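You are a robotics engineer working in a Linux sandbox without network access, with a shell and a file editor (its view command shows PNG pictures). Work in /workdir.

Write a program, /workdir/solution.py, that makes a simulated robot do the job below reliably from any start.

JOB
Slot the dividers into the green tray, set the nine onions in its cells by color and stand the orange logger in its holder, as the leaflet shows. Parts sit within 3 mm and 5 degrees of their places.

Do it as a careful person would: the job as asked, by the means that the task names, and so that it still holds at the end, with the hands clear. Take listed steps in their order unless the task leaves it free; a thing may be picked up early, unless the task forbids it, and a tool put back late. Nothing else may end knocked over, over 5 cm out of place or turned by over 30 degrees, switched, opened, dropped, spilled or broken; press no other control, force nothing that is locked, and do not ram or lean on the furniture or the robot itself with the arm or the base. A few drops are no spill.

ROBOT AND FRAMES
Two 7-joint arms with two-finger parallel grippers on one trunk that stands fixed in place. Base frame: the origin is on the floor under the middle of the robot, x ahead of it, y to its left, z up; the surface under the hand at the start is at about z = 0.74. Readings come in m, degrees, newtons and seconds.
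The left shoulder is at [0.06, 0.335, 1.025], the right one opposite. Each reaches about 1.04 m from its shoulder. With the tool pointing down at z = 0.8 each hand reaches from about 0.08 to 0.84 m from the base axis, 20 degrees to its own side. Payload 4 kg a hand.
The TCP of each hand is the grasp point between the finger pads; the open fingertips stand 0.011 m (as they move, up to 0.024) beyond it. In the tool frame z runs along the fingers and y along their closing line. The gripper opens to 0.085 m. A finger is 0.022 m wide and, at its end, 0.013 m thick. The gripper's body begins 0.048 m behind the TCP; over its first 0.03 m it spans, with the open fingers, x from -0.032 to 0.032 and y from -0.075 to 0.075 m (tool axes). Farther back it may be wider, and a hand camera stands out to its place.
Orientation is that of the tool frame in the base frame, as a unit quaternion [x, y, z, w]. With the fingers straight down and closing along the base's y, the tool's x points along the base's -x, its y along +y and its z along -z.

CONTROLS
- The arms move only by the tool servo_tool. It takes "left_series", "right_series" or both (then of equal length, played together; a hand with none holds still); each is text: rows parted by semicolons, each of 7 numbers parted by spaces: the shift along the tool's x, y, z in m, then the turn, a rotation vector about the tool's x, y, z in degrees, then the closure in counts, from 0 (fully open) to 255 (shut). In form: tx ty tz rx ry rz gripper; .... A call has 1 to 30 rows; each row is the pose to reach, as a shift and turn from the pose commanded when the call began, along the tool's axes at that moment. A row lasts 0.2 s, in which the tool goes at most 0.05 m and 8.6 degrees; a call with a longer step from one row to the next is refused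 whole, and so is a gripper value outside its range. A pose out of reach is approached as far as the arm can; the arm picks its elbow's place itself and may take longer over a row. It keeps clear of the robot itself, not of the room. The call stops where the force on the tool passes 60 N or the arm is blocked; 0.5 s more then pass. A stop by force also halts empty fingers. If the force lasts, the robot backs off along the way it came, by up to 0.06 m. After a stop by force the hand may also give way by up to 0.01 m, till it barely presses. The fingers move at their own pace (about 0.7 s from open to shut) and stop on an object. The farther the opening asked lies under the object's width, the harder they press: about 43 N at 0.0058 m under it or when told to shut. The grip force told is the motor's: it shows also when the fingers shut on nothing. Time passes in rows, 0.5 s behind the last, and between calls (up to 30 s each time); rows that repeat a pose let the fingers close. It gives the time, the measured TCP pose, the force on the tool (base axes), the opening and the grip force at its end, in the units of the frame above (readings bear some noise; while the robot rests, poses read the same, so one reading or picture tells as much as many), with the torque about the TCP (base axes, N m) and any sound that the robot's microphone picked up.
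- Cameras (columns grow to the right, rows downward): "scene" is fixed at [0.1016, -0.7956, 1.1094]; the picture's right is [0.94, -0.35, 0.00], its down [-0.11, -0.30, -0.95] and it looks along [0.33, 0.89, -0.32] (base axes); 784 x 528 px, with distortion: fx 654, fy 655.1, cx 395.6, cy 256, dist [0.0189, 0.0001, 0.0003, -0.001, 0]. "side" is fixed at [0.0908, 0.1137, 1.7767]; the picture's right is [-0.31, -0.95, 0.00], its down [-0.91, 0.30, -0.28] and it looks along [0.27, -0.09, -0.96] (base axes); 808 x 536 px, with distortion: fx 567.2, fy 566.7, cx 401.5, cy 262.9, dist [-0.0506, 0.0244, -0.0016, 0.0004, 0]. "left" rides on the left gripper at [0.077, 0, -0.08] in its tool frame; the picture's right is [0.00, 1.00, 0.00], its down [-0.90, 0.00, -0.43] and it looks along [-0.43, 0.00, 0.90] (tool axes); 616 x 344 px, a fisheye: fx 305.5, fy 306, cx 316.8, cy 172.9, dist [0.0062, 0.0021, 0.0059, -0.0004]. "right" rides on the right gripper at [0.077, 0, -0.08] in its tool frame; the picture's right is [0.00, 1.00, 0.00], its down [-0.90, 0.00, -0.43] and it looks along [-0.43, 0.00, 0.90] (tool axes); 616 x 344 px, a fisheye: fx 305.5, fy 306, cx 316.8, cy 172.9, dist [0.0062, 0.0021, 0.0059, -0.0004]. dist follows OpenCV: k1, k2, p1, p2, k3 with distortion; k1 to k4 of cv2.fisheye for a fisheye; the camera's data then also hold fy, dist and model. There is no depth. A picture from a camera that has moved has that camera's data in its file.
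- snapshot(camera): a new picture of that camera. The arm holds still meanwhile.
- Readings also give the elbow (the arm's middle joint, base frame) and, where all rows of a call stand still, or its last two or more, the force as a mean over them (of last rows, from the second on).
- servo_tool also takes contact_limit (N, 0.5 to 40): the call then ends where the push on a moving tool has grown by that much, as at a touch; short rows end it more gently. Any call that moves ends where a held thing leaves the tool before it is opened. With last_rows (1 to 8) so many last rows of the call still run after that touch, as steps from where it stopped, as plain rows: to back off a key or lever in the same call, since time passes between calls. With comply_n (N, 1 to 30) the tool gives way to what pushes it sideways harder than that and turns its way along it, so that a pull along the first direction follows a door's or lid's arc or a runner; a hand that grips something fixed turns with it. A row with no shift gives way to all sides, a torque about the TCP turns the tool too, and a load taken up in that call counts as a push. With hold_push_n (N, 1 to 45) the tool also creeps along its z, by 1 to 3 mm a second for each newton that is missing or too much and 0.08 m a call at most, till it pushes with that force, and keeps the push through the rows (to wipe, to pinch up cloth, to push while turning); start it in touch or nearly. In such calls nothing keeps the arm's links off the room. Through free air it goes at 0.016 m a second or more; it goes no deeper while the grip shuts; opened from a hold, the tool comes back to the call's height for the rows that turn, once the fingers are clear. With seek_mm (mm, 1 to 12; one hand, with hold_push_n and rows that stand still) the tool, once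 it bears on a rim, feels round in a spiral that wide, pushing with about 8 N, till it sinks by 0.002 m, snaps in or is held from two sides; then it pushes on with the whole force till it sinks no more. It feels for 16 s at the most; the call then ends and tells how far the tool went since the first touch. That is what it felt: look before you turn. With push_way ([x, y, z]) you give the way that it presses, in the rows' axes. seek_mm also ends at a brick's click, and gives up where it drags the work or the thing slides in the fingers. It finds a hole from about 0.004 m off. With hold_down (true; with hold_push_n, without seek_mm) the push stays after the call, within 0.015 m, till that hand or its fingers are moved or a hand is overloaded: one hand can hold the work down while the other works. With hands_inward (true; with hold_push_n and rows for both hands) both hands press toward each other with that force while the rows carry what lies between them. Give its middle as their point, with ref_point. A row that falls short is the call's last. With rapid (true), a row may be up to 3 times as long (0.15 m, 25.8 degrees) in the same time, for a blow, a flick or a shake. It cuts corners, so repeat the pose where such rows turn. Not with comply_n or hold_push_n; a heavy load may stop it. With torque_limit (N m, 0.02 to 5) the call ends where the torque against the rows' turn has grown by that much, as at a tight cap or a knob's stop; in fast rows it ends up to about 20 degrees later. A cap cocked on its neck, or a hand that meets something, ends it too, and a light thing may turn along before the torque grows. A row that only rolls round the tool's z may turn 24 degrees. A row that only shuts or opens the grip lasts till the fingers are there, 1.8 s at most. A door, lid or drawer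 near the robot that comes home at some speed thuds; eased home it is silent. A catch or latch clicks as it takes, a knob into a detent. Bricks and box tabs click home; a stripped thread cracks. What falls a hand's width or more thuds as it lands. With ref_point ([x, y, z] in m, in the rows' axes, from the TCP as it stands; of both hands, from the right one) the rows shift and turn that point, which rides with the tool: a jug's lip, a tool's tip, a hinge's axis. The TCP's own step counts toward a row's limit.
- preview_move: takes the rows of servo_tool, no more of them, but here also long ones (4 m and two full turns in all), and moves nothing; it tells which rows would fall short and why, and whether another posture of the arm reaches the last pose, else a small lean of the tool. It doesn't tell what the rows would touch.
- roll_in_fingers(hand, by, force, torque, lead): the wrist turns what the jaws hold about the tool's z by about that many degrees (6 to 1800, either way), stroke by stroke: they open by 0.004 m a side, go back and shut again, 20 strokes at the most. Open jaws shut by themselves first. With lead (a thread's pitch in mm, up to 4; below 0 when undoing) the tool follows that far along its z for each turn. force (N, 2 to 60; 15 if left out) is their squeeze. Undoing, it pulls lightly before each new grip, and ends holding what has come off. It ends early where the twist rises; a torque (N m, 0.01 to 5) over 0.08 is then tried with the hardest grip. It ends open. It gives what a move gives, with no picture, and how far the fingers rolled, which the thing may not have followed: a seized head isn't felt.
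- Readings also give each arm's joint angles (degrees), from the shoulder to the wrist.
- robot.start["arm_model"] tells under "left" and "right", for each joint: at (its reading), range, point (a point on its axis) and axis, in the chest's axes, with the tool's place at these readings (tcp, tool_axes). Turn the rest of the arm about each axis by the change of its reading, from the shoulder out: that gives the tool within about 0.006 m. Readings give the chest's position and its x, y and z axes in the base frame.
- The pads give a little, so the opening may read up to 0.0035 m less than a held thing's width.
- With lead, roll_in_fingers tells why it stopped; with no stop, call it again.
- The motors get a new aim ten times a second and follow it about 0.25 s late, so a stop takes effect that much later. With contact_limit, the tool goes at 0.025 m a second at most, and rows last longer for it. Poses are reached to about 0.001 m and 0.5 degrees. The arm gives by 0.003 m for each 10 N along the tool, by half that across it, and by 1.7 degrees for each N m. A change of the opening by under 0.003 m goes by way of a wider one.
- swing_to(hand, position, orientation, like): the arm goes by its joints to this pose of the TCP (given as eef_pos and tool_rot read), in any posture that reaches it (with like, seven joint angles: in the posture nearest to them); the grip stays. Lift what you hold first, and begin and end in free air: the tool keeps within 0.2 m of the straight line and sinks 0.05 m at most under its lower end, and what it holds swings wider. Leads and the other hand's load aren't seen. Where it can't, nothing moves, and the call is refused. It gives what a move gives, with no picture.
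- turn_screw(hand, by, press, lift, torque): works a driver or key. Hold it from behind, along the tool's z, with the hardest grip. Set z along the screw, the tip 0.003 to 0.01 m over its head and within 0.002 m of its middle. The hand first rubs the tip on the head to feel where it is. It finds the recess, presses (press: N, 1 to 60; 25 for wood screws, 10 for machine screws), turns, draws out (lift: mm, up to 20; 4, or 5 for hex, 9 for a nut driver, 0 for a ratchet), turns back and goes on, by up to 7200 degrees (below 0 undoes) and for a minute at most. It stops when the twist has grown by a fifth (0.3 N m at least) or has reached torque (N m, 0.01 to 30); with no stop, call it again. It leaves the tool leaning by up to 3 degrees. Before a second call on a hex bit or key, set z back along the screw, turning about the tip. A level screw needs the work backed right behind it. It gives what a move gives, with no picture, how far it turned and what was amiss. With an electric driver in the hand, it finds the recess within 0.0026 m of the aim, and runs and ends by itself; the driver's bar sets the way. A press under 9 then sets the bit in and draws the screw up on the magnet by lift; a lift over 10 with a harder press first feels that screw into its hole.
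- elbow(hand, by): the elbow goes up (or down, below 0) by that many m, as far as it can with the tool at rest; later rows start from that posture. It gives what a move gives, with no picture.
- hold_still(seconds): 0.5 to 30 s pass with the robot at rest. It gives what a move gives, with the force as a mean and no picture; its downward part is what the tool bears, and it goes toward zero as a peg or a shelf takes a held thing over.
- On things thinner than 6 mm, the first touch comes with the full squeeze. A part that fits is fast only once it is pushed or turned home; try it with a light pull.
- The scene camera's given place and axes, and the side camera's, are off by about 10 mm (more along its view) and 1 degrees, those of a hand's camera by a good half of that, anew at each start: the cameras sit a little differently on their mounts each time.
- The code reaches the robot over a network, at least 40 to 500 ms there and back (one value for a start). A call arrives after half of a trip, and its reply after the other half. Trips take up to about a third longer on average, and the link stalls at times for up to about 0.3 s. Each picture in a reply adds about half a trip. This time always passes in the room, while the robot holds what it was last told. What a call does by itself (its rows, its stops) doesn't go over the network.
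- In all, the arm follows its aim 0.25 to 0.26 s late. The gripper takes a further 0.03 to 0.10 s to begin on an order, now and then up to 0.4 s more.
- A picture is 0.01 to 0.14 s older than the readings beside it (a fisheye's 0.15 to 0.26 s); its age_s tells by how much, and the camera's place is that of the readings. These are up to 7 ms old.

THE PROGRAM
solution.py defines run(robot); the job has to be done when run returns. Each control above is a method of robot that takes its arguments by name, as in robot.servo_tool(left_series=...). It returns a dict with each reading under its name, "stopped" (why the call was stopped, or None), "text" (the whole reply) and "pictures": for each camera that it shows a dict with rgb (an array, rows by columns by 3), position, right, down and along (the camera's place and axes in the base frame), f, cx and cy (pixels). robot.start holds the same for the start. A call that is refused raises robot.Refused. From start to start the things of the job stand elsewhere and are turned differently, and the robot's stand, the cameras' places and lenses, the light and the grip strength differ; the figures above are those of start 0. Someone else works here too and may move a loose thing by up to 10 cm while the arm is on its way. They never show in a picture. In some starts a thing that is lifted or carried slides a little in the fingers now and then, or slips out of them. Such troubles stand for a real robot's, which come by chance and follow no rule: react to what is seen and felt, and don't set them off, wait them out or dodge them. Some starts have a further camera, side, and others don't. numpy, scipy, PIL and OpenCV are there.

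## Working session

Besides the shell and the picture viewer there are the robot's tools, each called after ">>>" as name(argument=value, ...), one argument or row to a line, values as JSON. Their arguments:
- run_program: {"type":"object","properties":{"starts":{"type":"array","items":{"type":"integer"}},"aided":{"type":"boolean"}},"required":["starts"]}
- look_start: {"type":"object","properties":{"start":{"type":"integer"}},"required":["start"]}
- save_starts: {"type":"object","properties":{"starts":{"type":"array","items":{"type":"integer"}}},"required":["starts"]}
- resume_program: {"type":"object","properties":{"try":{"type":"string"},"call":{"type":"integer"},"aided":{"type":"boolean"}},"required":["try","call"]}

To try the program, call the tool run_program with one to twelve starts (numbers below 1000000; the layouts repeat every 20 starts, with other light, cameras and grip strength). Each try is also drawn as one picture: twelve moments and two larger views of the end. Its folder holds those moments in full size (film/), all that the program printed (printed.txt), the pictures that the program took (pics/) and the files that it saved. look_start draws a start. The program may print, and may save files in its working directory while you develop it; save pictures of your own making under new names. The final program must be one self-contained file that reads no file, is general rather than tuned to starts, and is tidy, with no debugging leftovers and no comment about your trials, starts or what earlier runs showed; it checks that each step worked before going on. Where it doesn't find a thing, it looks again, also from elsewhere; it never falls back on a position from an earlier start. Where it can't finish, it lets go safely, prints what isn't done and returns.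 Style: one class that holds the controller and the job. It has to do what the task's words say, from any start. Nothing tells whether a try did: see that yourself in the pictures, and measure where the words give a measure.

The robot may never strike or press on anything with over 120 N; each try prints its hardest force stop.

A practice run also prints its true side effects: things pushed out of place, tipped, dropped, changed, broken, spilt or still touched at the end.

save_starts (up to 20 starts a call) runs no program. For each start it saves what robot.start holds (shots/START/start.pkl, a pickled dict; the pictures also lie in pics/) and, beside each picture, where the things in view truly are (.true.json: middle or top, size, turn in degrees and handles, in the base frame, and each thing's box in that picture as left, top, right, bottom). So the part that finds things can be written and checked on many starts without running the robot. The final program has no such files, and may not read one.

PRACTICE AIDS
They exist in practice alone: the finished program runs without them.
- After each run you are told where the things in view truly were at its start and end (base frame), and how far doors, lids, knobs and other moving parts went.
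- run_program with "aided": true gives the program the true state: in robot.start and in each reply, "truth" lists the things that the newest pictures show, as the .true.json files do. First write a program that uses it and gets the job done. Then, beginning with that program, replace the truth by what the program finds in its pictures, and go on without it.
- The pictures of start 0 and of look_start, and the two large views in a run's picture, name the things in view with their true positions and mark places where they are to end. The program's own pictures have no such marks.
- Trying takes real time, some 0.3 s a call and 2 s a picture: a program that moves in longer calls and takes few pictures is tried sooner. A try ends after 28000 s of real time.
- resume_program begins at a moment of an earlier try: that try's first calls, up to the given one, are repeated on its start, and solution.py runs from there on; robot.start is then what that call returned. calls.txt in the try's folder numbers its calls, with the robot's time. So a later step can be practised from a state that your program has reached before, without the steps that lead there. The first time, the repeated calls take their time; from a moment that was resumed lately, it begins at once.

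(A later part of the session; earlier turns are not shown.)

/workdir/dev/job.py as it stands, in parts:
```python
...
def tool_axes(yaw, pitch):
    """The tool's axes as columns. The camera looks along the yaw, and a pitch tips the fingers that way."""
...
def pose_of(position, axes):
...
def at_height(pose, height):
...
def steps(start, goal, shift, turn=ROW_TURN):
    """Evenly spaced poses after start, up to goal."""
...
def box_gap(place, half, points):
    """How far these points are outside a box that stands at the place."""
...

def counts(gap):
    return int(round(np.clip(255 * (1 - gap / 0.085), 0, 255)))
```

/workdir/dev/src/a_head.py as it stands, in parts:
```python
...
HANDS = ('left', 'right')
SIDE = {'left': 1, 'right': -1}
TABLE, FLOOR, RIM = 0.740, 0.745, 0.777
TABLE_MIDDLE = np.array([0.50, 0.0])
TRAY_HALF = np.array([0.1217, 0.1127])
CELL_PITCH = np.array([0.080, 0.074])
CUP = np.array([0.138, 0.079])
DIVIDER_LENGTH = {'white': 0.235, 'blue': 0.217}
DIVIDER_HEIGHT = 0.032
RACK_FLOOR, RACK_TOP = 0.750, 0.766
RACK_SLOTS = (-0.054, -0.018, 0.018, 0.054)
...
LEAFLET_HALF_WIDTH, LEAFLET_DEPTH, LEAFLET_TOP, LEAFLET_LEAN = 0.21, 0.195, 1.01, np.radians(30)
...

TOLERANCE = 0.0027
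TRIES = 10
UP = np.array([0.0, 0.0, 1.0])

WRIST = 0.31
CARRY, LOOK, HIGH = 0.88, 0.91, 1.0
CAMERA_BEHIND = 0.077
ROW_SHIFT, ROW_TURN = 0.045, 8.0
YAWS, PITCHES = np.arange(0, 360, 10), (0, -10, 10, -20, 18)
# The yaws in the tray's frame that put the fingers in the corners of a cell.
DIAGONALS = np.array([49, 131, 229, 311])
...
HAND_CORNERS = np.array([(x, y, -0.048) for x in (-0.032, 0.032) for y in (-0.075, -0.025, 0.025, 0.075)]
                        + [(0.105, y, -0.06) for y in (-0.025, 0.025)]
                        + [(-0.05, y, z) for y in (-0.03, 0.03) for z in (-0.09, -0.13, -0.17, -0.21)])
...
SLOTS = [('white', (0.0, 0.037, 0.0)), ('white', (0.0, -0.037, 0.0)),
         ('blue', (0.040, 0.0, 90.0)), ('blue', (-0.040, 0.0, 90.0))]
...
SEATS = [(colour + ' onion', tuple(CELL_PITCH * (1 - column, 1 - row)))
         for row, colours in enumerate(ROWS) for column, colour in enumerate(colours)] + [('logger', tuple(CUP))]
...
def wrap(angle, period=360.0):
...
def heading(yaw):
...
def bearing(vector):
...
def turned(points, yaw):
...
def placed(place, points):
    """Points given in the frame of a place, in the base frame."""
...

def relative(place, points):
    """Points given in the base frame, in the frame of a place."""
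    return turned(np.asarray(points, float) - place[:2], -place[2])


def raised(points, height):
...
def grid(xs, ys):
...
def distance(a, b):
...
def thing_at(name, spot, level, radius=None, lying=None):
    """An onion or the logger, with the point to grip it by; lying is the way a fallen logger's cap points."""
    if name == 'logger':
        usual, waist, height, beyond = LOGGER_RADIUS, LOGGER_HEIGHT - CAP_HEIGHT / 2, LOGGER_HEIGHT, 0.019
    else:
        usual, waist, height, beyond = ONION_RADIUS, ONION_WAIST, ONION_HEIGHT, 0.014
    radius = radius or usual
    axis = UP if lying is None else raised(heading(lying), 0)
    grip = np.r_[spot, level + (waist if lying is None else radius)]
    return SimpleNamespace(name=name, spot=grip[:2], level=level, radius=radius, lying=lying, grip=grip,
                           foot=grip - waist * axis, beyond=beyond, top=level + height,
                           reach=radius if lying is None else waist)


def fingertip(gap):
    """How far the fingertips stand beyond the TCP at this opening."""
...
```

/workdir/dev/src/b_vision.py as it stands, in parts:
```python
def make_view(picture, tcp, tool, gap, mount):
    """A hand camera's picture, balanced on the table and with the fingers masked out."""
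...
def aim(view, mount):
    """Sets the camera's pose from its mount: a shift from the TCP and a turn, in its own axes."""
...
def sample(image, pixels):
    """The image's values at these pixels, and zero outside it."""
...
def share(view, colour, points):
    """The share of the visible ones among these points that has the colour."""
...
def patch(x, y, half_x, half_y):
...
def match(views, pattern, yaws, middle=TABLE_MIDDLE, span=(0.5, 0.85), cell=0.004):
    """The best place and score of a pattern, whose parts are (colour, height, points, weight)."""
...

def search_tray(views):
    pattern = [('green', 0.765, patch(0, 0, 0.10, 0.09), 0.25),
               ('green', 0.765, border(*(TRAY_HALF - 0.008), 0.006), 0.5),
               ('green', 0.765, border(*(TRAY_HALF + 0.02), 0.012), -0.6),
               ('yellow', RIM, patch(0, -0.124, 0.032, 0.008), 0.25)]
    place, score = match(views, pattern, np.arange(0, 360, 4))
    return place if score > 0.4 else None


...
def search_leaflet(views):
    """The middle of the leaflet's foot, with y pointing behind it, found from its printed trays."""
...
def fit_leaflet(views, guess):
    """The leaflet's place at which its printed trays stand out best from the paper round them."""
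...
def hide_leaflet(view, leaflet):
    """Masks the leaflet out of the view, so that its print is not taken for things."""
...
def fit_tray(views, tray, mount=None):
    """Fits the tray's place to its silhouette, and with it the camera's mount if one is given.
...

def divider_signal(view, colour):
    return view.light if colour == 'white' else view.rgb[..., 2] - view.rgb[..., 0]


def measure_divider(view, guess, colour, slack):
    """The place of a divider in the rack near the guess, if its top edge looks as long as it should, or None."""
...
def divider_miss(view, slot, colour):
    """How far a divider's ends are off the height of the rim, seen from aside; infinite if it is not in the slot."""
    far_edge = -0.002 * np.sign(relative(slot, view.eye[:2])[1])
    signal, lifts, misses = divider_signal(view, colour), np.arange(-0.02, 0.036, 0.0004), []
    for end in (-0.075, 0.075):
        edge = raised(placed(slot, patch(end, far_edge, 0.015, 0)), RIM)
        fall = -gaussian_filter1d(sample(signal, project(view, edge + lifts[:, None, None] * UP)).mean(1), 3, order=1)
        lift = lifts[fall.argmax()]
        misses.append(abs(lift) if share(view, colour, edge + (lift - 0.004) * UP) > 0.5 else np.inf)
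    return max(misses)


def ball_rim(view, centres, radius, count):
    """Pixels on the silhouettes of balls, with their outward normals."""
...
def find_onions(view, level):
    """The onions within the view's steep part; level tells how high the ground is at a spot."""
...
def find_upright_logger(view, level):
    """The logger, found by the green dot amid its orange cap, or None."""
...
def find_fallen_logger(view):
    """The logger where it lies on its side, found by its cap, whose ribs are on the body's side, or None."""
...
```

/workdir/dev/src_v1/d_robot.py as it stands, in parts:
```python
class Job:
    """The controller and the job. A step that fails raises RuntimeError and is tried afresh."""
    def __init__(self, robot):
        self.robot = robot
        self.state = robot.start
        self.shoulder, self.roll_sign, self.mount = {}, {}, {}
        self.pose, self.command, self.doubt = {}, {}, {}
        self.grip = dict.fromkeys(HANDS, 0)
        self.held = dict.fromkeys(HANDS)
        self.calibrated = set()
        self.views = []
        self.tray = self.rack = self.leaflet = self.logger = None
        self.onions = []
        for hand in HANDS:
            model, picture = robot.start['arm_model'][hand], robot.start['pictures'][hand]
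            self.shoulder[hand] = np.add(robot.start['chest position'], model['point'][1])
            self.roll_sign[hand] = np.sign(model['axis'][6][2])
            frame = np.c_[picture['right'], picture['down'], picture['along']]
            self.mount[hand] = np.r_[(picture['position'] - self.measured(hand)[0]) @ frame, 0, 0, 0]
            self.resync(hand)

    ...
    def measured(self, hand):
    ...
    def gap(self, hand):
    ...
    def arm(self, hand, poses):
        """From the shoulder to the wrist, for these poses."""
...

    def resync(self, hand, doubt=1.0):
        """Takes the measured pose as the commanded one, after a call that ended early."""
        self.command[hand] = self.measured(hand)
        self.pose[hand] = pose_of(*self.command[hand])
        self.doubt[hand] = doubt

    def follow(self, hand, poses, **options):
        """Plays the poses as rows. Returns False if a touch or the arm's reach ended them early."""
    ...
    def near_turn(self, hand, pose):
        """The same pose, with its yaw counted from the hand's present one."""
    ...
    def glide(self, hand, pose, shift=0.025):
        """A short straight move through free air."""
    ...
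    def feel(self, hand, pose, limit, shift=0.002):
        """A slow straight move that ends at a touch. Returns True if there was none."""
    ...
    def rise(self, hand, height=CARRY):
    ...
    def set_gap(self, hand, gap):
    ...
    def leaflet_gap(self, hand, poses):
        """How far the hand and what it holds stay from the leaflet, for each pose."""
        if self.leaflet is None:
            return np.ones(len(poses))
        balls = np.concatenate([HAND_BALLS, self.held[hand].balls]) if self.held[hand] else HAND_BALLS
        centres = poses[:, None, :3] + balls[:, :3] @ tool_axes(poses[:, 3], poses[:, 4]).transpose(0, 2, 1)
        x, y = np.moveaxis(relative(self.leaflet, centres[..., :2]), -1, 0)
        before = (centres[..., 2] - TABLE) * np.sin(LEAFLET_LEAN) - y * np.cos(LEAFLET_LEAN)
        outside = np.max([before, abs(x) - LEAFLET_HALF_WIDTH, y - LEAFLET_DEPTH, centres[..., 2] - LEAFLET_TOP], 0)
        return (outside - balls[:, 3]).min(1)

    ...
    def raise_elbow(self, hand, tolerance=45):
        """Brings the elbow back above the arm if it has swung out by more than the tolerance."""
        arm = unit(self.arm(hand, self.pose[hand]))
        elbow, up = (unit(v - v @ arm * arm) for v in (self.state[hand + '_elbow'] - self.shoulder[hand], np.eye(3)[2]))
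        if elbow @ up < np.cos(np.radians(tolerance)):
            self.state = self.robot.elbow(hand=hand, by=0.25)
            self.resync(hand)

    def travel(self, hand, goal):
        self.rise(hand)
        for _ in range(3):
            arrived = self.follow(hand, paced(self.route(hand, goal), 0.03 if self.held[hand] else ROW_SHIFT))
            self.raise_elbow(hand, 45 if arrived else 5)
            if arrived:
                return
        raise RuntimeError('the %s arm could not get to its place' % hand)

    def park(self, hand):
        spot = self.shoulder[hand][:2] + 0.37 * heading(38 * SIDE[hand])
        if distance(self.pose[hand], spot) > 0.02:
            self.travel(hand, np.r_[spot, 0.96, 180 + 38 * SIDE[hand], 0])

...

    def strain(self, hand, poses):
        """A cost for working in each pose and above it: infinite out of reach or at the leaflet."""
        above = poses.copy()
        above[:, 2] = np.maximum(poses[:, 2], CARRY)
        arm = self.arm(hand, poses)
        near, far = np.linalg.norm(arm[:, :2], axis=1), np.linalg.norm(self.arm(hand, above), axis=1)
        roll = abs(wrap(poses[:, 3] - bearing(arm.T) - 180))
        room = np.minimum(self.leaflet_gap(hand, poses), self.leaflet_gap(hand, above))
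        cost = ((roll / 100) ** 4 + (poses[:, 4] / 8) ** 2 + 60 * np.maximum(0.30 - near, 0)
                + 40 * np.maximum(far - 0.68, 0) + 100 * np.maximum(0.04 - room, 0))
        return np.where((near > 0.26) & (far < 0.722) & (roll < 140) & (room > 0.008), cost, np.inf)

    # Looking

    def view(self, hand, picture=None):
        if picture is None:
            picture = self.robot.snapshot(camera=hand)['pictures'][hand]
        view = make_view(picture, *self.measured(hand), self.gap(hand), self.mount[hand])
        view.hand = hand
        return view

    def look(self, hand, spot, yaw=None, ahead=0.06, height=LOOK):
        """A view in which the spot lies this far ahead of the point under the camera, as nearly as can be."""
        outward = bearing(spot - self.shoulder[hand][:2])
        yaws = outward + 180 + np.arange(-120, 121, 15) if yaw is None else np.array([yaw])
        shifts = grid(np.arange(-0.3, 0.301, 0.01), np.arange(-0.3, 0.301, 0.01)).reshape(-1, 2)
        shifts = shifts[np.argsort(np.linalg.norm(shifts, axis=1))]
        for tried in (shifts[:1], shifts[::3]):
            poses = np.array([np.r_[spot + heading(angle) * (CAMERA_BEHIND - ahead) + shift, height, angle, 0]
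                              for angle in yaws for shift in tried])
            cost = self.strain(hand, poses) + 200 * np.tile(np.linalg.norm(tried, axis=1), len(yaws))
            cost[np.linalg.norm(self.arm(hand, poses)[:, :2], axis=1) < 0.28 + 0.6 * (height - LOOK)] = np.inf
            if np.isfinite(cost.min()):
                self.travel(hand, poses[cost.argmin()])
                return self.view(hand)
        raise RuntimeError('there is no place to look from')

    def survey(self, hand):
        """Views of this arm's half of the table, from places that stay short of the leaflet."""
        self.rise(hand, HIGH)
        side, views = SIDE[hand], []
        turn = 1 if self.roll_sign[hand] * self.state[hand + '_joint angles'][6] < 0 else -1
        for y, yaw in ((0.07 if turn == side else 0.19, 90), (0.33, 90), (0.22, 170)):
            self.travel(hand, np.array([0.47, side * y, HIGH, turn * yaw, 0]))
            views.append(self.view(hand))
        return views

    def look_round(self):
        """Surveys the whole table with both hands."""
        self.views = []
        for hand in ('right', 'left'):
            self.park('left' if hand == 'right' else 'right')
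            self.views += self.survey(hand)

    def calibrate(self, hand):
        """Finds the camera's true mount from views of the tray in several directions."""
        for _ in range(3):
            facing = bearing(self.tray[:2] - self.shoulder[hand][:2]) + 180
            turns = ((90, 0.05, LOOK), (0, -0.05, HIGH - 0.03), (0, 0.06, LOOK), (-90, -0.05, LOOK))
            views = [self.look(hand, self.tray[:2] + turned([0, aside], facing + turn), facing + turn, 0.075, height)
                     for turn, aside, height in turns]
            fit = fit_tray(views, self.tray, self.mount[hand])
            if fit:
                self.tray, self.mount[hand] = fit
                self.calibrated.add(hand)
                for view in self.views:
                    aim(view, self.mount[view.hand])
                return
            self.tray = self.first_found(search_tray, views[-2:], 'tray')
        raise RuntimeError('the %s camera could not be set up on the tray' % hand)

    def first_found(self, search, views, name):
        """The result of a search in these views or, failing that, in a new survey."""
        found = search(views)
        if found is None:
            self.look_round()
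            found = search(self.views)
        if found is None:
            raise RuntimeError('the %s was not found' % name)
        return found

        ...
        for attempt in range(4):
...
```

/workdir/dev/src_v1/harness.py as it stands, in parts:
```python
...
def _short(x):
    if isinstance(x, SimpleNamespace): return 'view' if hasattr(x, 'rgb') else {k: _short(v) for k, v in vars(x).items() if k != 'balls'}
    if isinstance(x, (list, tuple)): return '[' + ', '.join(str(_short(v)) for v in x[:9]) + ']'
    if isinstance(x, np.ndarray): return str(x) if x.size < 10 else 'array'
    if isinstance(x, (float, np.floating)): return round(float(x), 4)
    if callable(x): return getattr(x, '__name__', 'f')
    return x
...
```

```bash
cd /workdir/dev; python3 - <<'E'
import re
p='src/a_head.py'; s=open(p).read()
s=s.replace("TRIES = 10\n","TRIES = 6\nNUDGES = np.array([(0, 0), (0.002, 0), (-0.002, 0), (0, 0.002), (0, -0.002)])\n")
s=s.replace("CARRY, LOOK, HIGH = 0.88, 0.91, 1.0","CARRY, LOOK, OVERLOOK, HIGH = 0.88, 0.91, 0.97, 1.0")
s=s.replace("CUP = np.array([0.138, 0.079])","CUP, CUP_RADIUS = np.array([0.138, 0.079]), 0.016\nLABEL, LABEL_HALF = np.array([0.0, -0.124, 0.0]), np.array([0.036, 0.012])")
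s=s.replace("RACK_FLOOR, RACK_TOP = 0.750, 0.766","RACK_FLOOR, RACK_TOP, RACK_HALF = 0.750, 0.766, np.array([0.075, 0.072])")
s=s.replace('''    axis = UP if lying is None else raised(heading(lying), 0)
    grip = np.r_[spot, level + (waist if lying is None else radius)]
    return SimpleNamespace(name=name, spot=grip[:2], level=level, radius=radius, lying=lying, grip=grip,
                           foot=grip - waist * axis, beyond=beyond, top=level + height,
                           reach=radius if lying is None else waist)
''','''    grip = np.r_[spot, level + (waist if lying is None else radius)]
    return SimpleNamespace(name=name, spot=grip[:2], level=level, radius=radius, lying=lying, grip=grip,
                           beyond=beyond, top=level + height, reach=radius if lying is None else waist)
''')
s=s.replace('''def relative(place, points):''','''def nested(place, inner):
    """A place given in the frame of another, in the base frame."""
    return np.r_[placed(place, inner[:2]), place[2] + inner[2]]


def relative(place, points):''')
open(p,'w').write(s)

p='src/b_vision.py'; s=open(p).read()
s=s.replace('''def search_tray(views):''','''def search_tray(views, yaws=range(0, 360, 4)):''').replace("place, score = match(views, pattern, np.arange(0, 360, 4))","place, score = match(views, pattern, yaws)")
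s=s.replace("patch(0, -0.124, 0.032, 0.008)","patch(*LABEL[:2], *(LABEL_HALF - 0.004))")
s=s.replace('''def divider_signal(''','''def locate_tray(views, guess):
    """The tray's place, whether it is still at the guess or has been moved, or None."""
    fit = fit_tray(views, guess)
    if fit is None or distance(fit[0], guess) > 0.012 or abs(fit[0][2] - guess[2]) > 4:
        rough = search_tray(views, guess[2] + np.arange(-60, 61, 4))
        fit = None if rough is None else fit_tray(views, rough)
    return None if fit is None else fit[0]


def divider_signal(''')
s=s.replace('''        edge = raised(placed(slot, patch(end, far_edge, 0.015, 0)), RIM)
''','''        edge, top = (raised(placed(slot, patch(end, y, 0.015, 0)), RIM) for y in (far_edge, 0))
''').replace("share(view, colour, edge + (lift - 0.004) * UP) > 0.5","share(view, colour, top + lift * UP) > 0.5")
open(p,'w').write(s)

p='src/d_robot.py'; s=open(p).read()
s=s.replace('''        self.calibrated = set()
        self.views = []
        self.tray = self.rack = self.leaflet = self.logger = None
        self.onions = []
''','''        self.active = 'left'
        self.tray = self.rack = self.leaflet = None
        self.things = []
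''')
s=s.replace('''    def resync(self, hand, doubt=1.0):''','''    def facing(self, hand, spot):
        """The yaw that leaves the wrist in the middle of its roll above this spot."""
        return bearing(spot[:2] - self.shoulder[hand][:2]) + 180

    def handier(self, hand, place):
        """The half turn, or none, that makes the place's yaw the easier one for the wrist."""
        return np.array([0, 0, 180 * (abs(wrap(place[2] - self.facing(hand, place))) > 90)])

    def resync(self, hand, doubt=1.0):''')
s=s.replace("outside = np.max([before, abs(x) - LEAFLET_HALF_WIDTH, y - LEAFLET_DEPTH, centres[..., 2] - LEAFLET_TOP], 0)",
            "outside = np.max([before, abs(x) - LEAFLET_HALF_WIDTH, centres[..., 2] - LEAFLET_TOP], 0)")
s=s.replace('''"""How far the hand and what it holds stay from the leaflet, for each pose."""''','''"""How far the hand and what it holds stay from the leaflet and the space behind it, for each pose."""''')
s=s.replace("np.eye(3)[2]","UP")
s=s.replace('''    def travel(self, hand, goal):
        self.rise(hand)
''','''    def travel(self, hand, goal):
        """A move above the things on the table, with the other arm parked first."""
        if hand != self.active:
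            self.park()
            self.active = hand
        self.rise(hand)
''')
i=s.index("    def park(self, hand):"); j=s.index("    def strain(")
s=s[:i]+'''    def park(self):
        hand, outward = self.active, 38 * SIDE[self.active]
        self.travel(hand, np.r_[self.shoulder[hand][:2] + 0.37 * heading(outward), 0.96, 180 + outward, 0])

'''+s[j:]
i=s.index("    # Looking")
s=s[:i]+'''    # Looking

    def view(self, hand, picture=None):
        picture = picture or self.robot.snapshot(camera=hand)['pictures'][hand]
        view = make_view(picture, *self.measured(hand), self.gap(hand), self.mount[hand])
        view.hand = hand
        return view

    def look(self, hand, spot, yaw=None, ahead=0.06, height=LOOK):
        """A view in which the spot lies this far ahead of the point under the camera, as nearly as can be."""
        yaws = self.facing(hand, spot) + np.arange(-120, 121, 15) if yaw is None else np.array([yaw])
        shifts = grid(np.arange(-0.3, 0.301, 0.01), np.arange(-0.3, 0.301, 0.01)).reshape(-1, 2)
        shifts = shifts[np.argsort(np.linalg.norm(shifts, axis=1))]
        for tried in (shifts[:1], shifts[::3]):
            poses = np.array([np.r_[spot[:2] + heading(angle) * (CAMERA_BEHIND - ahead) + shift, height, angle, 0]
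                              for angle in yaws for shift in tried])
            cost = self.strain(hand, poses) + 200 * np.tile(np.linalg.norm(tried, axis=1), len(yaws))
            cost[np.linalg.norm(self.arm(hand, poses)[:, :2], axis=1) < 0.28 + 0.6 * (height - LOOK)] = np.inf
            if np.isfinite(cost.min()):
                self.travel(hand, poses[cost.argmin()])
                view = self.view(hand)
                hide_leaflet(view, self.leaflet)
                return view
        raise RuntimeError('there is no place to look from')

    def survey(self, hand, x):
        """Views of this arm's half of the table, from high places this far ahead."""
        side, views = SIDE[hand], []
        turn = 1 if self.roll_sign[hand] * self.state[hand + '_joint angles'][6] < 0 else -1
        for y, yaw in ((0.07 if turn == side else 0.19, 90), (0.33, 90), (0.22, 170)):
            self.travel(hand, np.array([x, side * y, HIGH, turn * yaw, 0]))
            views.append(self.view(hand))
        return views

    def search(self, find, name, views, near):
        """What find gives for these views or, failing that, for a view from above near or any other spot."""
        spots = sorted(SEARCH_SPOTS, key=lambda spot: (hand_for(spot) != hand_for(near), distance(spot, near)))
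        sweep = ([self.look(hand_for(spot), spot, height=OVERLOOK)] for spot in [near] + spots)
        for views in itertools.chain([views], sweep):
            found = find(views)
            if found is not None:
                return found
        raise RuntimeError('the %s was not found' % name)

    def calibrate(self, hand):
        """Finds the camera's true mount from views of the tray in several directions, and returns those."""
        for _ in range(3):
            facing = self.facing(hand, self.tray)
            turns = ((90, 0.05, LOOK), (0, -0.05, OVERLOOK), (0, 0.06, LOOK), (-90, -0.05, LOOK))
            views = [self.look(hand, self.tray[:2] + turned([0, aside], facing + turn), facing + turn, 0.075, height)
                     for turn, aside, height in turns]
            fit = fit_tray(views, self.tray, self.mount[hand])
            if fit:
                self.tray, self.mount[hand] = fit
                return views
            self.tray = self.search(search_tray, 'tray', views[-2:], self.tray)
        raise RuntimeError('the %s camera could not be set up on the tray' % hand)

    def find_tray(self, hand, local, ahead):
        """Measures the tray in a view of a place within it, and returns the view."""
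        for attempt in range(4):
            before = self.tray
            place = nested(before, local)
            view = self.look(hand, place, place[2], ahead, LOOK + 0.015 * attempt)
            self.tray = self.search(lambda views: locate_tray(views, before), 'tray', [view], before)
            self.things = [thing if thing.level == TABLE else
                           thing_at(thing.name, placed(self.tray, relative(before, thing.spot)), FLOOR, thing.radius)
                           for thing in self.things]
            if distance(nested(self.tray, local), place) < 0.012 and distance(self.pose[hand], view.tcp) < 0.005:
                return view
        raise RuntimeError('the tray could not be measured')

    def level(self, spots):
        """The height of the ground at these spots."""
        inside = (box_gap(self.tray, TRAY_HALF, spots) < 0) | (distance(spots, placed(self.tray, CUP)) < CUP_RADIUS)
        return np.where(inside, FLOOR, TABLE)

    def note(self, view):
        """Brings the list of the onions and the logger up to date with a view."""
        found = find_onions(view, self.level) + [find_upright_logger(view, self.level) or find_fallen_logger(view)]
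        found = [thing for thing in found if thing and abs(thing.spot[1]) < WORK_HALF_WIDTH]

        def gone(thing):
            in_sight = (distance(thing.spot, view.eye) < 0.7 * (view.eye[2] - TABLE) and thing.level == TABLE
                        and sample(view.usable, ball_rim(view, thing.grip, 0.03, 16)[0]).min() > 0.99)
            return in_sight or any(distance(thing.spot, new.spot) < 0.03 for new in found)

        self.things = found + [thing for thing in self.things if not gone(thing)]

    def forget(self, spot):
        self.things = [thing for thing in self.things if distance(thing.spot, spot) > 0.025]

'''
open(p,'w').write(s)

p='src/c_geom.py'; s=open(p).read()
s=s.replace('''def counts(gap):''','''def hand_for(spot):
    return 'left' if spot[1] > 0 else 'right'


def cheapest(options):
    return min(options, key=lambda option: option.cost)


def counts(gap):''')
open(p,'w').write(s)
p='src/a_head.py'; s=open(p).read()
s=s.replace("TABLE_MIDDLE = np.array([0.50, 0.0])","TABLE_MIDDLE, WORK_HALF_WIDTH = np.array([0.50, 0.0]), 0.62")
s=s.replace("YAWS, PITCHES =","SEARCH_SPOTS = [np.array([x, y]) for x in (0.30, 0.50, 0.72) for y in (-0.5, -0.3, -0.1, 0.1, 0.3, 0.5)]\nSPARE_SPOTS = np.array([(x, y) for x in np.arange(0.27, 0.62, 0.03) for y in np.arange(-0.39, 0.40, 0.03)])\nYAWS, PITCHES =")
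open(p,'w').write(s)
E
cat > src/e_job.py <<'E'
    # Gripping

    def room(self, points, skip=None):
        """How far these points are from the furniture of the job and from every known thing but skip."""
        spots = points[..., :2]
        leaflet = nested(self.leaflet, [0, LEAFLET_DEPTH / 2, 0])
        shapes = [(distance(spots, thing.spot) - thing.reach, thing.top) for thing in self.things if thing is not skip]
        shapes += [(box_gap(self.tray, TRAY_HALF, spots), RIM),
                   (box_gap(nested(self.tray, LABEL), LABEL_HALF, spots), RIM),
                   (distance(spots, placed(self.tray, CUP)) - CUP_RADIUS, RIM),
                   (box_gap(self.rack, RACK_HALF, spots), RACK_TOP),
                   (box_gap(leaflet, [LEAFLET_HALF_WIDTH, LEAFLET_DEPTH / 2], spots), LEAFLET_TOP)]
        return np.min([np.maximum(gap, points[..., 2] - top) for gap, top in shapes], 0)

    def cell_of(self, thing):
        """The middle of the cell that the thing is in, or None."""
        if box_gap(self.tray, TRAY_HALF, thing.spot) > 0:
            return None
        return placed(self.tray, CELL_PITCH * np.clip(np.round(relative(self.tray, thing.spot) / CELL_PITCH), -1, 1))

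    def slack(self, thing):
        """How much wider than the thing the fingers open; a cell leaves them little room."""
        return 0.018 if self.cell_of(thing) is None else 0.005

    def stances(self, thing, choices=None):
        """For each (hand, pitch) that reaches it, the best pose in which to grip the thing or to let go of it."""
        cell, half = self.cell_of(thing), thing.radius + self.slack(thing) / 2
        fingers = raised(grid([-0.011, 0, 0.011], [-half - 0.013, -half, half, half + 0.013]), fingertip(2 * half))
        outline = np.concatenate([fingers.reshape(-1, 3), HAND_CORNERS])
        if cell is not None:
            choices = [(self.tray[2] + DIAGONALS, 0)]
        stances = {}
        for yaws, pitch in choices or [(YAWS, pitch) for pitch in PITCHES]:
            axes = tool_axes(yaws, pitch)
            poses = np.c_[thing.grip - thing.beyond * axes[..., 2], yaws, np.full(len(yaws), pitch)]
            if cell is None:
                room = self.room(poses[:, None, :3] + outline @ axes.transpose(0, 2, 1), thing).min(1)
                crowding = 400 * np.maximum(0.012 - room, 0) + 1500 * np.maximum(-room, 0)
            else:
                poses[:, :2] = cell
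                crowding = 2000 * abs(axes[:, :2, 1] @ (thing.spot - cell))
            for hand in HANDS:
                cost = self.strain(hand, poses) + crowding + (hand != self.active)
                if np.isfinite(cost.min()):
                    stances[hand, pitch] = SimpleNamespace(cost=cost.min(), hand=hand, pose=poses[cost.argmin()],
                                                           thing=thing)
        return stances

    def grasp(self, hand, pose, name, point, width, slack, balls=()):
        """Grips a thing of this width and lifts it, noting where its point lies in the hand."""
        self.set_gap(hand, width + slack)
        self.travel(hand, at_height(pose, CARRY))
        self.glide(hand, at_height(pose, pose[2] + 0.04))
        if not self.feel(hand, pose, 5, 0.004):
            raise RuntimeError('the fingers met something above the %s' % name)
        position, axes = self.measured(hand)
        self.set_gap(hand, 0)
        if not max(width - 0.006, width / 2) < self.gap(hand) < width + 0.003:
            raise RuntimeError('the fingers missed the %s' % name)
        self.held[hand] = SimpleNamespace(name=name, width=width, slack=slack, origin=pose,
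                                          offset=(point - position) @ axes * [1, 0, 1], pitch=pose_of(position, axes)[4],
                                          least_gap=self.gap(hand) / 2, balls=np.reshape(balls, (-1, 4)))
        self.glide(hand, at_height(pose, pose[2] + 0.03), 0.01)
        self.rise(hand)

    def holding_at(self, hand, point, yaw, tilt=0.0):
        """The tool pose that brings the held thing's point there."""
        held = self.held[hand]
        return np.r_[point - tool_axes(yaw, held.pitch + tilt) @ held.offset, yaw, held.pitch + tilt]

    def lower(self, hand, pose):
        """Lowers the held thing till it touches. Returns True if the hand then is at the pose."""
        self.travel(hand, at_height(pose, CARRY))
        high, near, low = (self.near_turn(hand, at_height(pose, pose[2] + lift)) for lift in (0.06, 0.03, -0.005))
        self.glide(hand, high)
        self.follow(hand, np.concatenate([steps(high, near, 0.004), steps(near, low, 0.002)]), contact_limit=3.5)
        return self.pose[hand][2] < pose[2] + 0.008

    def release(self, hand, slack):
        """Opens by the slack and lifts the hand straight up."""
        width, self.held[hand] = self.held[hand].width, None
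        self.set_gap(hand, width + slack)
        self.glide(hand, at_height(self.pose[hand], self.pose[hand][2] + 0.035), 0.01)

    def let_go(self):
        """Puts back whatever the hands hold and lifts them clear."""
        for hand in HANDS:
            held = self.held[hand]
            if held:
                for nudge in turned(NUDGES, held.origin[3]):
                    if self.lower(hand, held.origin + np.r_[nudge, 0, 0, 0]):
                        break
                self.release(hand, held.slack)
            elif self.grip[hand] == counts(0):
                self.set_gap(hand, self.gap(hand) + 0.008)
            self.rise(hand)

    # Dividers

    def find_divider(self, hand, colour):
        """The place of a divider of this colour in the rack, with its yaw as the hand should take it."""
        top = RACK_FLOOR + DIVIDER_HEIGHT - 0.002
        for height, slack in ((LOOK, 0.004), (LOOK + 0.03, 0.004), (OVERLOOK, 0.015)):
            before = self.rack + self.handier(hand, self.rack)
            view = self.look(hand, before, before[2], 0.1, height)
            self.rack = self.search(search_rack, 'rack', [view], before)
            if distance(before, self.rack) > 0.03:
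                continue
            slots = [nested(self.rack + self.handier(hand, self.rack), [0, y, 0]) for y in RACK_SLOTS]
            shares = [max(share(view, colour, raised(placed(slot, patch(0, y, 0.045, 0)), top))
                          for y in np.arange(-0.006, 0.0061, 0.001)) for slot in slots]
            for index in np.argsort(-np.round(shares, 1), kind='stable'):
                if shares[index] > 0.5:
                    view = self.look(hand, slots[index], slots[index][2], DIVIDER_LENGTH[colour] / 2 + 0.005)
                    place = measure_divider(view, slots[index], colour, slack)
                    if place is not None:
                        return place
        raise RuntimeError('no %s divider was found in the rack' % colour)

    def take_divider(self, hand, colour):
        place, half = self.find_divider(hand, colour), DIVIDER_LENGTH[colour] / 2
        tips = np.r_[place[:2], RACK_FLOOR + 0.010]
        poses = np.array([np.r_[tips - fingertip(0) * tool_axes(place[2], pitch)[:, 2], place[2], pitch]
                          for pitch in (0, 8, 15)])
        cost = self.strain(hand, poses)
        if np.isinf(cost.min()):
            raise RuntimeError('the %s divider is out of reach' % colour)
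        self.grasp(hand, poses[cost.argmin()], colour + ' divider', np.r_[place[:2], RACK_FLOOR], 0.004, 0.016,
                   [(x, 0, 0.02, 0.02) for x in (-half, half)])

    def slot_in(self, hand, slot, half):
        """Sets the divider's near end against the wall, swings the far end in and pushes it home."""
        def pose(shift, height, tilt):
            middle = np.r_[placed(slot, [shift - half + half * np.cos(np.radians(tilt)), 0]),
                           height + half * np.sin(np.radians(tilt))]
            return self.near_turn(hand, self.holding_at(hand, middle, slot[2], tilt))

        corners = [pose(0.0025, RIM + 0.005, 3), pose(0.0025, RIM - 0.006, 3), pose(-0.0025, RIM - 0.006, 3),
                   pose(-0.0025, RIM - 0.006, 0), pose(-0.0015, RIM - 0.014, 0)]
        rows = np.concatenate([steps(a, b, 0.0015, 0.4) for a, b in zip(corners, corners[1:])])
        self.glide(hand, pose(0.0025, RIM + 0.025, 3))
        if not (self.feel(hand, corners[0], 6, 0.004) and self.follow(hand, rows, contact_limit=6)):
            return False
        home = pose(-0.0015, FLOOR, 0)
        self.feel(hand, at_height(home, home[2] - 0.003), 6)
        return self.pose[hand][2] < home[2] + 0.008

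    def insert_divider(self, hand, colour, local):
        half = DIVIDER_LENGTH[colour] / 2
        for nudge in NUDGES:
            local = local + self.handier(hand, nested(self.tray, local))
            self.find_tray(hand, local, half - 0.015)
            if self.slot_in(hand, nested(nested(self.tray, local), np.r_[nudge, 0]), half):
                self.release(hand, 0.012)
                return
        raise RuntimeError('the %s divider would not go into its slot' % colour)

    def press_divider(self, hand, local):
        """Presses both ends of a divider down with the shut fingers."""
        self.set_gap(hand, 0)
        slot = nested(self.tray, local)
        for end in (-0.075, 0.075):
            place = nested(slot + self.handier(hand, slot), [end, 0, 0])
            pose = np.r_[place[:2], RIM + fingertip(0) - 0.003, place[2], 0]
            self.travel(hand, at_height(pose, CARRY))
            self.feel(hand, pose, 10, 0.003)
            self.rise(hand)

    def inspect_slot(self, hand, colour, local):
        """How far the divider is from being home in its slot; infinite if it isn't there."""
        across = np.add(local, [0, 0, 90])
        self.set_gap(hand, 0.085)
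        view = self.find_tray(hand, across + self.handier(hand, nested(self.tray, across)), 0.12)
        return divider_miss(view, nested(self.tray, local), colour)

    def fill_slot(self, colour, local):
        hand = hand_for(self.rack + self.tray)
        miss = self.inspect_slot(hand, colour, local)
        if np.isinf(miss):
            self.take_divider(hand, colour)
            self.insert_divider(hand, colour, local)
            miss = self.inspect_slot(hand, colour, local)
        if DIVIDER_TOLERANCE < miss < np.inf:
            self.press_divider(hand, local)
            miss = self.inspect_slot(hand, colour, local)
        if miss > DIVIDER_TOLERANCE:
            raise RuntimeError('a %s divider is not home in its slot' % colour)

    # Onions and logger

    def seat(self, name, local):
        """The thing as it is to end."""
        return thing_at(name, placed(self.tray, local), FLOOR)

    def occupant(self, seat):
        return next((thing for thing in self.things if distance(thing.spot, seat.spot) < 0.025), None)

    def loose(self, name, views=()):
        """The things of this name that are in none of its seats, as known after these views, or None."""
        for view in views:
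            self.note(view)
        seated = [self.occupant(self.seat(*seat)) for seat in SEATS if seat[0] == name]
        return [thing for thing in self.things
                if thing.name == name and not any(thing is other for other in seated)] or None

    def find_loose(self, name):
        return self.search(lambda views: self.loose(name, views), name, [], self.pose[self.active])

    def direct_moves(self, picks, places):
        """The ways to go from one of these stances to one of those without changing the grip."""
        return [SimpleNamespace(cost=picks[key].cost + places[key].cost, pick=picks[key], place=places[key])
                for key in picks if key in places]

    def choose(self, name, local):
        """The thing for this seat, such that it and the later seats of its kind are filled most easily."""
        things = self.find_loose(name)
        seats = [self.seat(*seat) for seat in SEATS[SEATS.index((name, local)):] if seat[0] == name]
        picks, places = ([self.stances(thing) for thing in group] for group in (things, seats))
        costs = [[min([move.cost for move in self.direct_moves(pick, place)] + [20 if pick else 100])
                  for place in places] for pick in picks]
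        orders = itertools.permutations(range(len(things)), min(len(things), len(seats)))
        return things[min(orders, key=lambda order: sum(costs[i][k] for k, i in enumerate(order)))[0]]

    def stopovers(self, thing, places):
        """The moves to free spots on the table from which the thing can go on to one of the places.

        A fallen logger is stood up there, or else laid so that it can be.
        """
        lying = thing.lying is not None
        picks = self.stances(thing, lying and [([thing.lying + 180], 15), ([thing.lying, thing.lying + 180], 0)])
        for spot, room in zip(SPARE_SPOTS, self.room(raised(SPARE_SPOTS, TABLE)) - thing.reach):
            if room < 0.016:
                continue
            standing = thing_at(thing.name, spot, TABLE, thing.radius)
            stops = self.stances(standing)
            onward = min((move.cost for move in self.direct_moves(stops, places)), default=100)
            for (hand, pitch), pick in picks.items():
                yaws, extra = self.facing(hand, spot) + np.array([-65, 65]), 50 * max(0.046 - room, 0)
                if not lying:
                    stop = stops.get((hand, pitch))
                elif pitch:
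                    stop = self.stances(standing, [(yaws, pitch - 90)]).get((hand, pitch - 90))
                else:
                    stop = self.stances(thing_at(thing.name, spot, TABLE, lying=0), [(yaws, 0)]).get((hand, 0))
                    extra += 120
                if stop:
                    yield SimpleNamespace(cost=pick.cost + stop.cost + onward + extra, pick=pick, place=stop)

    def plan(self, thing, seat):
        """The next move for the thing: to the seat if one grip will do, else to a free spot on the table."""
        places, plain = self.stances(seat), thing.level == TABLE and thing.lying is None
        moves = (plain and self.direct_moves(self.stances(thing), places)) or list(self.stopovers(thing, places))
        if not moves:
            raise RuntimeError('the %s is out of reach' % thing.name)
        return cheapest(moves)

    def take(self, guess, seat):
        """Looks closely at a thing and picks it up. Returns the stance to leave it in, or None if plans have changed."""
        pick = self.plan(guess, seat).pick
        self.set_gap(pick.hand, 0.085)
        view = self.look(pick.hand, guess.spot, pick.pose[3], 0.05, CARRY)
        self.forget(guess.spot)
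        self.note(view)
        thing = self.occupant(guess)
        if thing is None or thing.name != guess.name:
            return None
        move = self.plan(thing, seat)
        if move.pick.hand != pick.hand:
            return None
        self.grasp(pick.hand, move.pick.pose, thing.name, thing.grip, 2 * thing.radius, self.slack(thing))
        return move

    def set_down(self, move, target, yaw):
        """Lowers the held thing to where the target is and lets go. Returns False if something was in the way."""
        hand, tilt = move.pick.hand, move.place.pose[4] - move.pick.pose[4]
        if not self.lower(hand, self.holding_at(hand, target.grip, yaw, tilt)):
            return False
        self.forget(move.pick.thing.spot)
        self.things.append(target)
        self.release(hand, self.slack(target))
        return True

    def bring(self, name, local):
        """Clears the seat and sets a thing of this name in it."""
        for _ in range(10):
            seat = self.seat(name, local)
            move = self.take(self.occupant(seat) or self.choose(name, local), seat)
            if move is None:
                continue
            hand, target, yaw = move.pick.hand, move.place.thing, move.place.pose[3]
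            if target is not seat:
                if not self.set_down(move, target, yaw):
                    self.note(self.look(hand, target.spot))
                    raise RuntimeError('something is in the way on the table')
                continue
            turn = yaw - self.tray[2]
            for nudge in NUDGES:
                self.find_tray(hand, np.r_[local, turn], 0.06)
                if self.set_down(move, self.seat(name, local + nudge), self.tray[2] + turn):
                    return
            raise RuntimeError('the %s would not go into its place' % name)
        raise RuntimeError('no %s could be brought to its place' % name)

    def inspect_seat(self, name, local):
        """Whether a thing of this name sits in the seat, within the tolerance."""
        stances = self.stances(self.seat(name, local))
        if not stances:
            raise RuntimeError('the place of the %s is out of reach' % name)
        stance = cheapest(stances.values())
        expected = self.occupant(self.seat(name, local))
        for ahead in (0.03, 0.07, -0.01) if expected else (0.03,):
            view = self.find_tray(stance.hand, np.r_[local, stance.pose[3] - self.tray[2]], ahead)
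            seat = self.seat(name, local)
            self.forget(seat.spot)
            self.note(view)
            thing = self.occupant(seat)
            if thing:
                return thing.name == name and distance(thing.spot, seat.spot) < TOLERANCE
        return False

    def fill_seat(self, name, local):
        if not self.inspect_seat(name, local):
            self.bring(name, local)
            if not self.inspect_seat(name, local):
                raise RuntimeError('the %s is off its place' % name)

    # The job

    def find_things(self, views):
        """Surveys the table, sets up both cameras and notes where everything is."""
        for x in (0.47, 0.53, 0.40):
            views = views + self.survey('right', x) + self.survey('left', x)
            self.leaflet = search_leaflet(views)
            if self.leaflet is not None:
                break
        else:
            raise RuntimeError('the leaflet was not found')
        self.tray = self.search(search_tray, 'tray', views, TABLE_MIDDLE)
        closer = self.calibrate('right') + self.calibrate('left')
        for view in views + closer:
            aim(view, self.mount[view.hand])
        self.leaflet = fit_leaflet(views, self.leaflet)
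        for view in views:
            hide_leaflet(view, self.leaflet)
        self.rack = self.search(search_rack, 'rack', views, self.tray)
        for view in views + closer:
            self.note(view)
        self.find_loose('logger')

    def persist(self, step, *arguments):
        """Tries a step afresh till it goes through. Returns None then, or else its last fault."""
        for _ in range(TRIES):
            try:
                self.let_go()
                return step(*arguments)
            except (RuntimeError, self.robot.Refused) as error:
                fault = error
        return fault

    def run(self):
        fault = self.persist(self.find_things, [self.view(hand, self.state['pictures'][hand]) for hand in HANDS])
        for slot in SLOTS:
            fault = fault or self.persist(self.fill_slot, *slot)
        if fault:
            print('Not done: the dividers are not all in, and the onions and the logger are not set; %s.' % fault)
        else:
            for last_round in (False, True):
                for name, local in SEATS:
                    fault = self.persist(self.fill_seat, name, local)
                    if fault and last_round:
                        print('Not done: the %s at %.0f, %.0f mm in the tray; %s.'
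                              % (name, *np.multiply(local, 1000), fault))
        fault = self.persist(self.park)
        if fault:
            print('Not done: the hands are not clear; %s.' % fault)


def run(robot):
    Job(robot).run()
E
sed -i 's/^TOLERANCE = 0.0027/TOLERANCE, DIVIDER_TOLERANCE = 0.0027, 0.004/' src/a_head.py
cat > src/trace.py <<'E'
TRACE_F = ['search_tray', 'search_rack', 'search_leaflet', 'fit_leaflet', 'fit_tray', 'measure_divider', 'divider_miss', 'find_onions', 'find_upright_logger', 'find_fallen_logger']
TRACE_M = ['calibrate', 'find_things', 'grasp', 'release', 'lower', 'find_divider', 'slot_in', 'fill_slot', 'press_divider', 'fill_seat', 'inspect_seat', 'bring', 'choose', 'take', 'find_tray', 'park']
E
python3 - <<'E'
p='/workdir/dev/src/harness.py'; s=open(p).read()
s=s.replace("""    if isinstance(x, SimpleNamespace): return 'view' if hasattr(x, 'rgb') else {k: _short(v) for k, v in vars(x).items() if k != 'balls'}
""","""    if isinstance(x, SimpleNamespace):
        if hasattr(x, 'rgb'): return 'view'
        if hasattr(x, 'reach'): return '<%s %.4f %.4f z%.3f r%.4f%s>' % (x.name.split()[0], *x.spot, x.level, x.radius, '' if x.lying is None else ' lying%.0f' % x.lying)
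        return '{' + ' '.join('%s=%s' % (k, _short(v)) for k, v in vars(x).items() if k != 'balls') + '}'
""").replace("for v in x[:9])","for v in x[:12])")
open(p,'w').write(s)
E
sh mk.sh; python3 -m pyflakes job.py 2>&1 | head; awk 'length>120' job.py | head; wc job.py
```

```text
python3.13: No module named pyflakes
        rings = [raised(values[:2] + values[2] * normals, centre[2] + end * (CAP_HEIGHT / 2 - 0.001)) for end in (-1, 1)]
               ('ribbed', top, patch(-0.006, 0, 0.002, 0.007), 1.0), ('ribbed', top, patch(0.005, 0, 0.004, 0.007), -1.0),
                                          offset=(point - position) @ axes * [1, 0, 1], pitch=pose_of(position, axes)[4],
        """Looks closely at a thing and picks it up. Returns the stance to leave it in, or None if plans have changed."""
 1268  7816 66151 job.py
```

>>> run_program(
  starts=[10,15],
  aided=true,
)

```text
start 10: the program ran to its end; ended at 860 s after 391 calls; force stops 0; side effects: none; picture: runs/014_start10/film.png
truly, at the start (base frame, m): trial tray middle [0.538, 0.129, 0.758], turned -91.0 degrees; white divider middle [0.5, 0.409, 0.766], turned 31.0 degrees; blue divider middle [0.462, 0.47, 0.766], turned 31.0 degrees; white divider middle [0.519, 0.378, 0.766], turned 31.0 degrees; blue divider middle [0.481, 0.439, 0.766], turned 31.0 degrees; humidity logger middle [0.701, 0.46, 0.769], turned 48.0 degrees; small white onion middle [0.473, -0.167, 0.761], turned -101.0 degrees; small brown onion middle [0.607, -0.23, 0.762], turned -72.0 degrees; small red onion middle [0.391, -0.067, 0.761], turned 143.0 degrees; small brown onion middle [0.597, -0.069, 0.762], turned 5.0 degrees; small red onion middle [0.358, -0.329, 0.761], turned 117.0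 degrees; small white onion middle [0.633, -0.148, 0.761], turned 92.0 degrees; small red onion middle [0.518, -0.275, 0.761], turned 44.0 degrees; small white onion middle [0.482, -0.066, 0.761], turned 143.0 degrees; small brown onion middle [0.388, -0.151, 0.762], turned 153.0 degrees; wooden comb stand middle [0.491, 0.424, 0.75], turned -59.0 degrees
truly, at the end (base frame, m): trial tray middle [0.54, 0.125, 0.758], turned -92.0 degrees; white divider middle [0.589, 0.139, 0.761], turned -92.0 degrees; blue divider middle [0.55, 0.101, 0.761], turned -2.0 degrees; white divider middle [0.515, 0.141, 0.761], turned -92.0 degrees; blue divider middle [0.553, 0.18, 0.761], turned -2.0 degrees; humidity logger middle [0.627, 0.001, 0.774], turned -12.0 degrees; small white onion middle [0.48, 0.221, 0.766], turned -93.0 degrees; small brown onion middle [0.477, 0.142, 0.767], turned -43.0 degrees; small red onion middle [0.627, 0.216, 0.766], turned -128.0 degrees; small brown onion middle [0.553, 0.22, 0.767], turned -8.0 degrees; small red onion middle [0.552, 0.139, 0.766], turned 156.0 degrees; small white onion middle [0.549, 0.059, 0.766], turned 112.0 degrees; small red onion middle [0.476, 0.063, 0.766], turned 73.0 degrees; small white onion middle [0.625, 0.137, 0.766], turned 140.0 degrees; small brown onion middle [0.622, 0.057, 0.767], turned 170.0 degrees; driver module middle [0.414, 0.671, 0.764], turned -90.0 degrees
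truly, parts that move: brown mailer left front ear turns from 90 (shut) to 0 (open) degrees: -0 at the start, -0 to -0 on the way, -0 at the end
calls 392 secs 1186 fails []

start 15: the program ran to its end; ended at 1039 s after 434 calls; force stops 0; side effects: none; picture: runs/014_start15/film.png
truly, at the start (base frame, m): trial tray middle [0.442, 0.135, 0.758], turned 171.0 degrees; white divider middle [0.454, 0.39, 0.766], turned -3.0 degrees; blue divider middle [0.458, 0.461, 0.766], turned -3.0 degrees; white divider middle [0.452, 0.354, 0.766], turned -3.0 degrees; blue divider middle [0.456, 0.426, 0.766], turned -3.0 degrees; humidity logger middle [0.677, 0.467, 0.769], turned -82.0 degrees; small white onion middle [0.451, -0.164, 0.761], turned -7.0 degrees; small brown onion middle [0.524, -0.277, 0.762], turned -104.0 degrees; small red onion middle [0.356, -0.081, 0.761], turned 11.0 degrees; small brown onion middle [0.61, -0.06, 0.762], turned 7.0 degrees; small red onion middle [0.485, -0.373, 0.761], turned -10.0 degrees; small white onion middle [0.541, -0.145, 0.761], turned 25.0 degrees; small red onion middle [0.437, -0.295, 0.761], turned -42.0 degrees; small white onion middle [0.461, -0.048, 0.761], turned 86.0 degrees; small brown onion middle [0.295, -0.202, 0.762], turned -139.0 degrees; wooden comb stand middle [0.455, 0.408, 0.75], turned -93.0 degrees
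truly, at the end (base frame, m): trial tray middle [0.444, 0.134, 0.758], turned 171.0 degrees; white divider middle [0.452, 0.084, 0.761], turned -9.0 degrees; blue divider middle [0.419, 0.126, 0.761], turned -99.0 degrees; white divider middle [0.464, 0.157, 0.761], turned -9.0 degrees; blue divider middle [0.498, 0.114, 0.761], turned -99.0 degrees; humidity logger middle [0.31, 0.064, 0.774], turned 148.0 degrees; small white onion middle [0.548, 0.181, 0.766], turned -15.0 degrees; small brown onion middle [0.539, 0.107, 0.767], turned -75.0 degrees; small red onion middle [0.527, 0.034, 0.766], turned 3.0 degrees; small brown onion middle [0.368, 0.06, 0.767], turned 9.0 degrees; small red onion middle [0.457, 0.121, 0.766], turned 40.0 degrees; small white onion middle [0.446, 0.048, 0.766], turned 7.0 degrees; small red onion middle [0.39, 0.205, 0.766], turned -12.0 degrees; small white onion middle [0.378, 0.133, 0.766], turned 79.0 degrees; small brown onion middle [0.471, 0.192, 0.767], turned -127.0 degrees; driver module middle [0.364, 0.671, 0.764], turned -90.0 degrees
truly, parts that move: brown mailer left inner wall turns from 90 (shut) to 0 (open) degrees: 0 at the start, 0 to 0 on the way, 0 at the end
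calls 435 secs 1378 fails ["'the brown onion is off its place')"]
```

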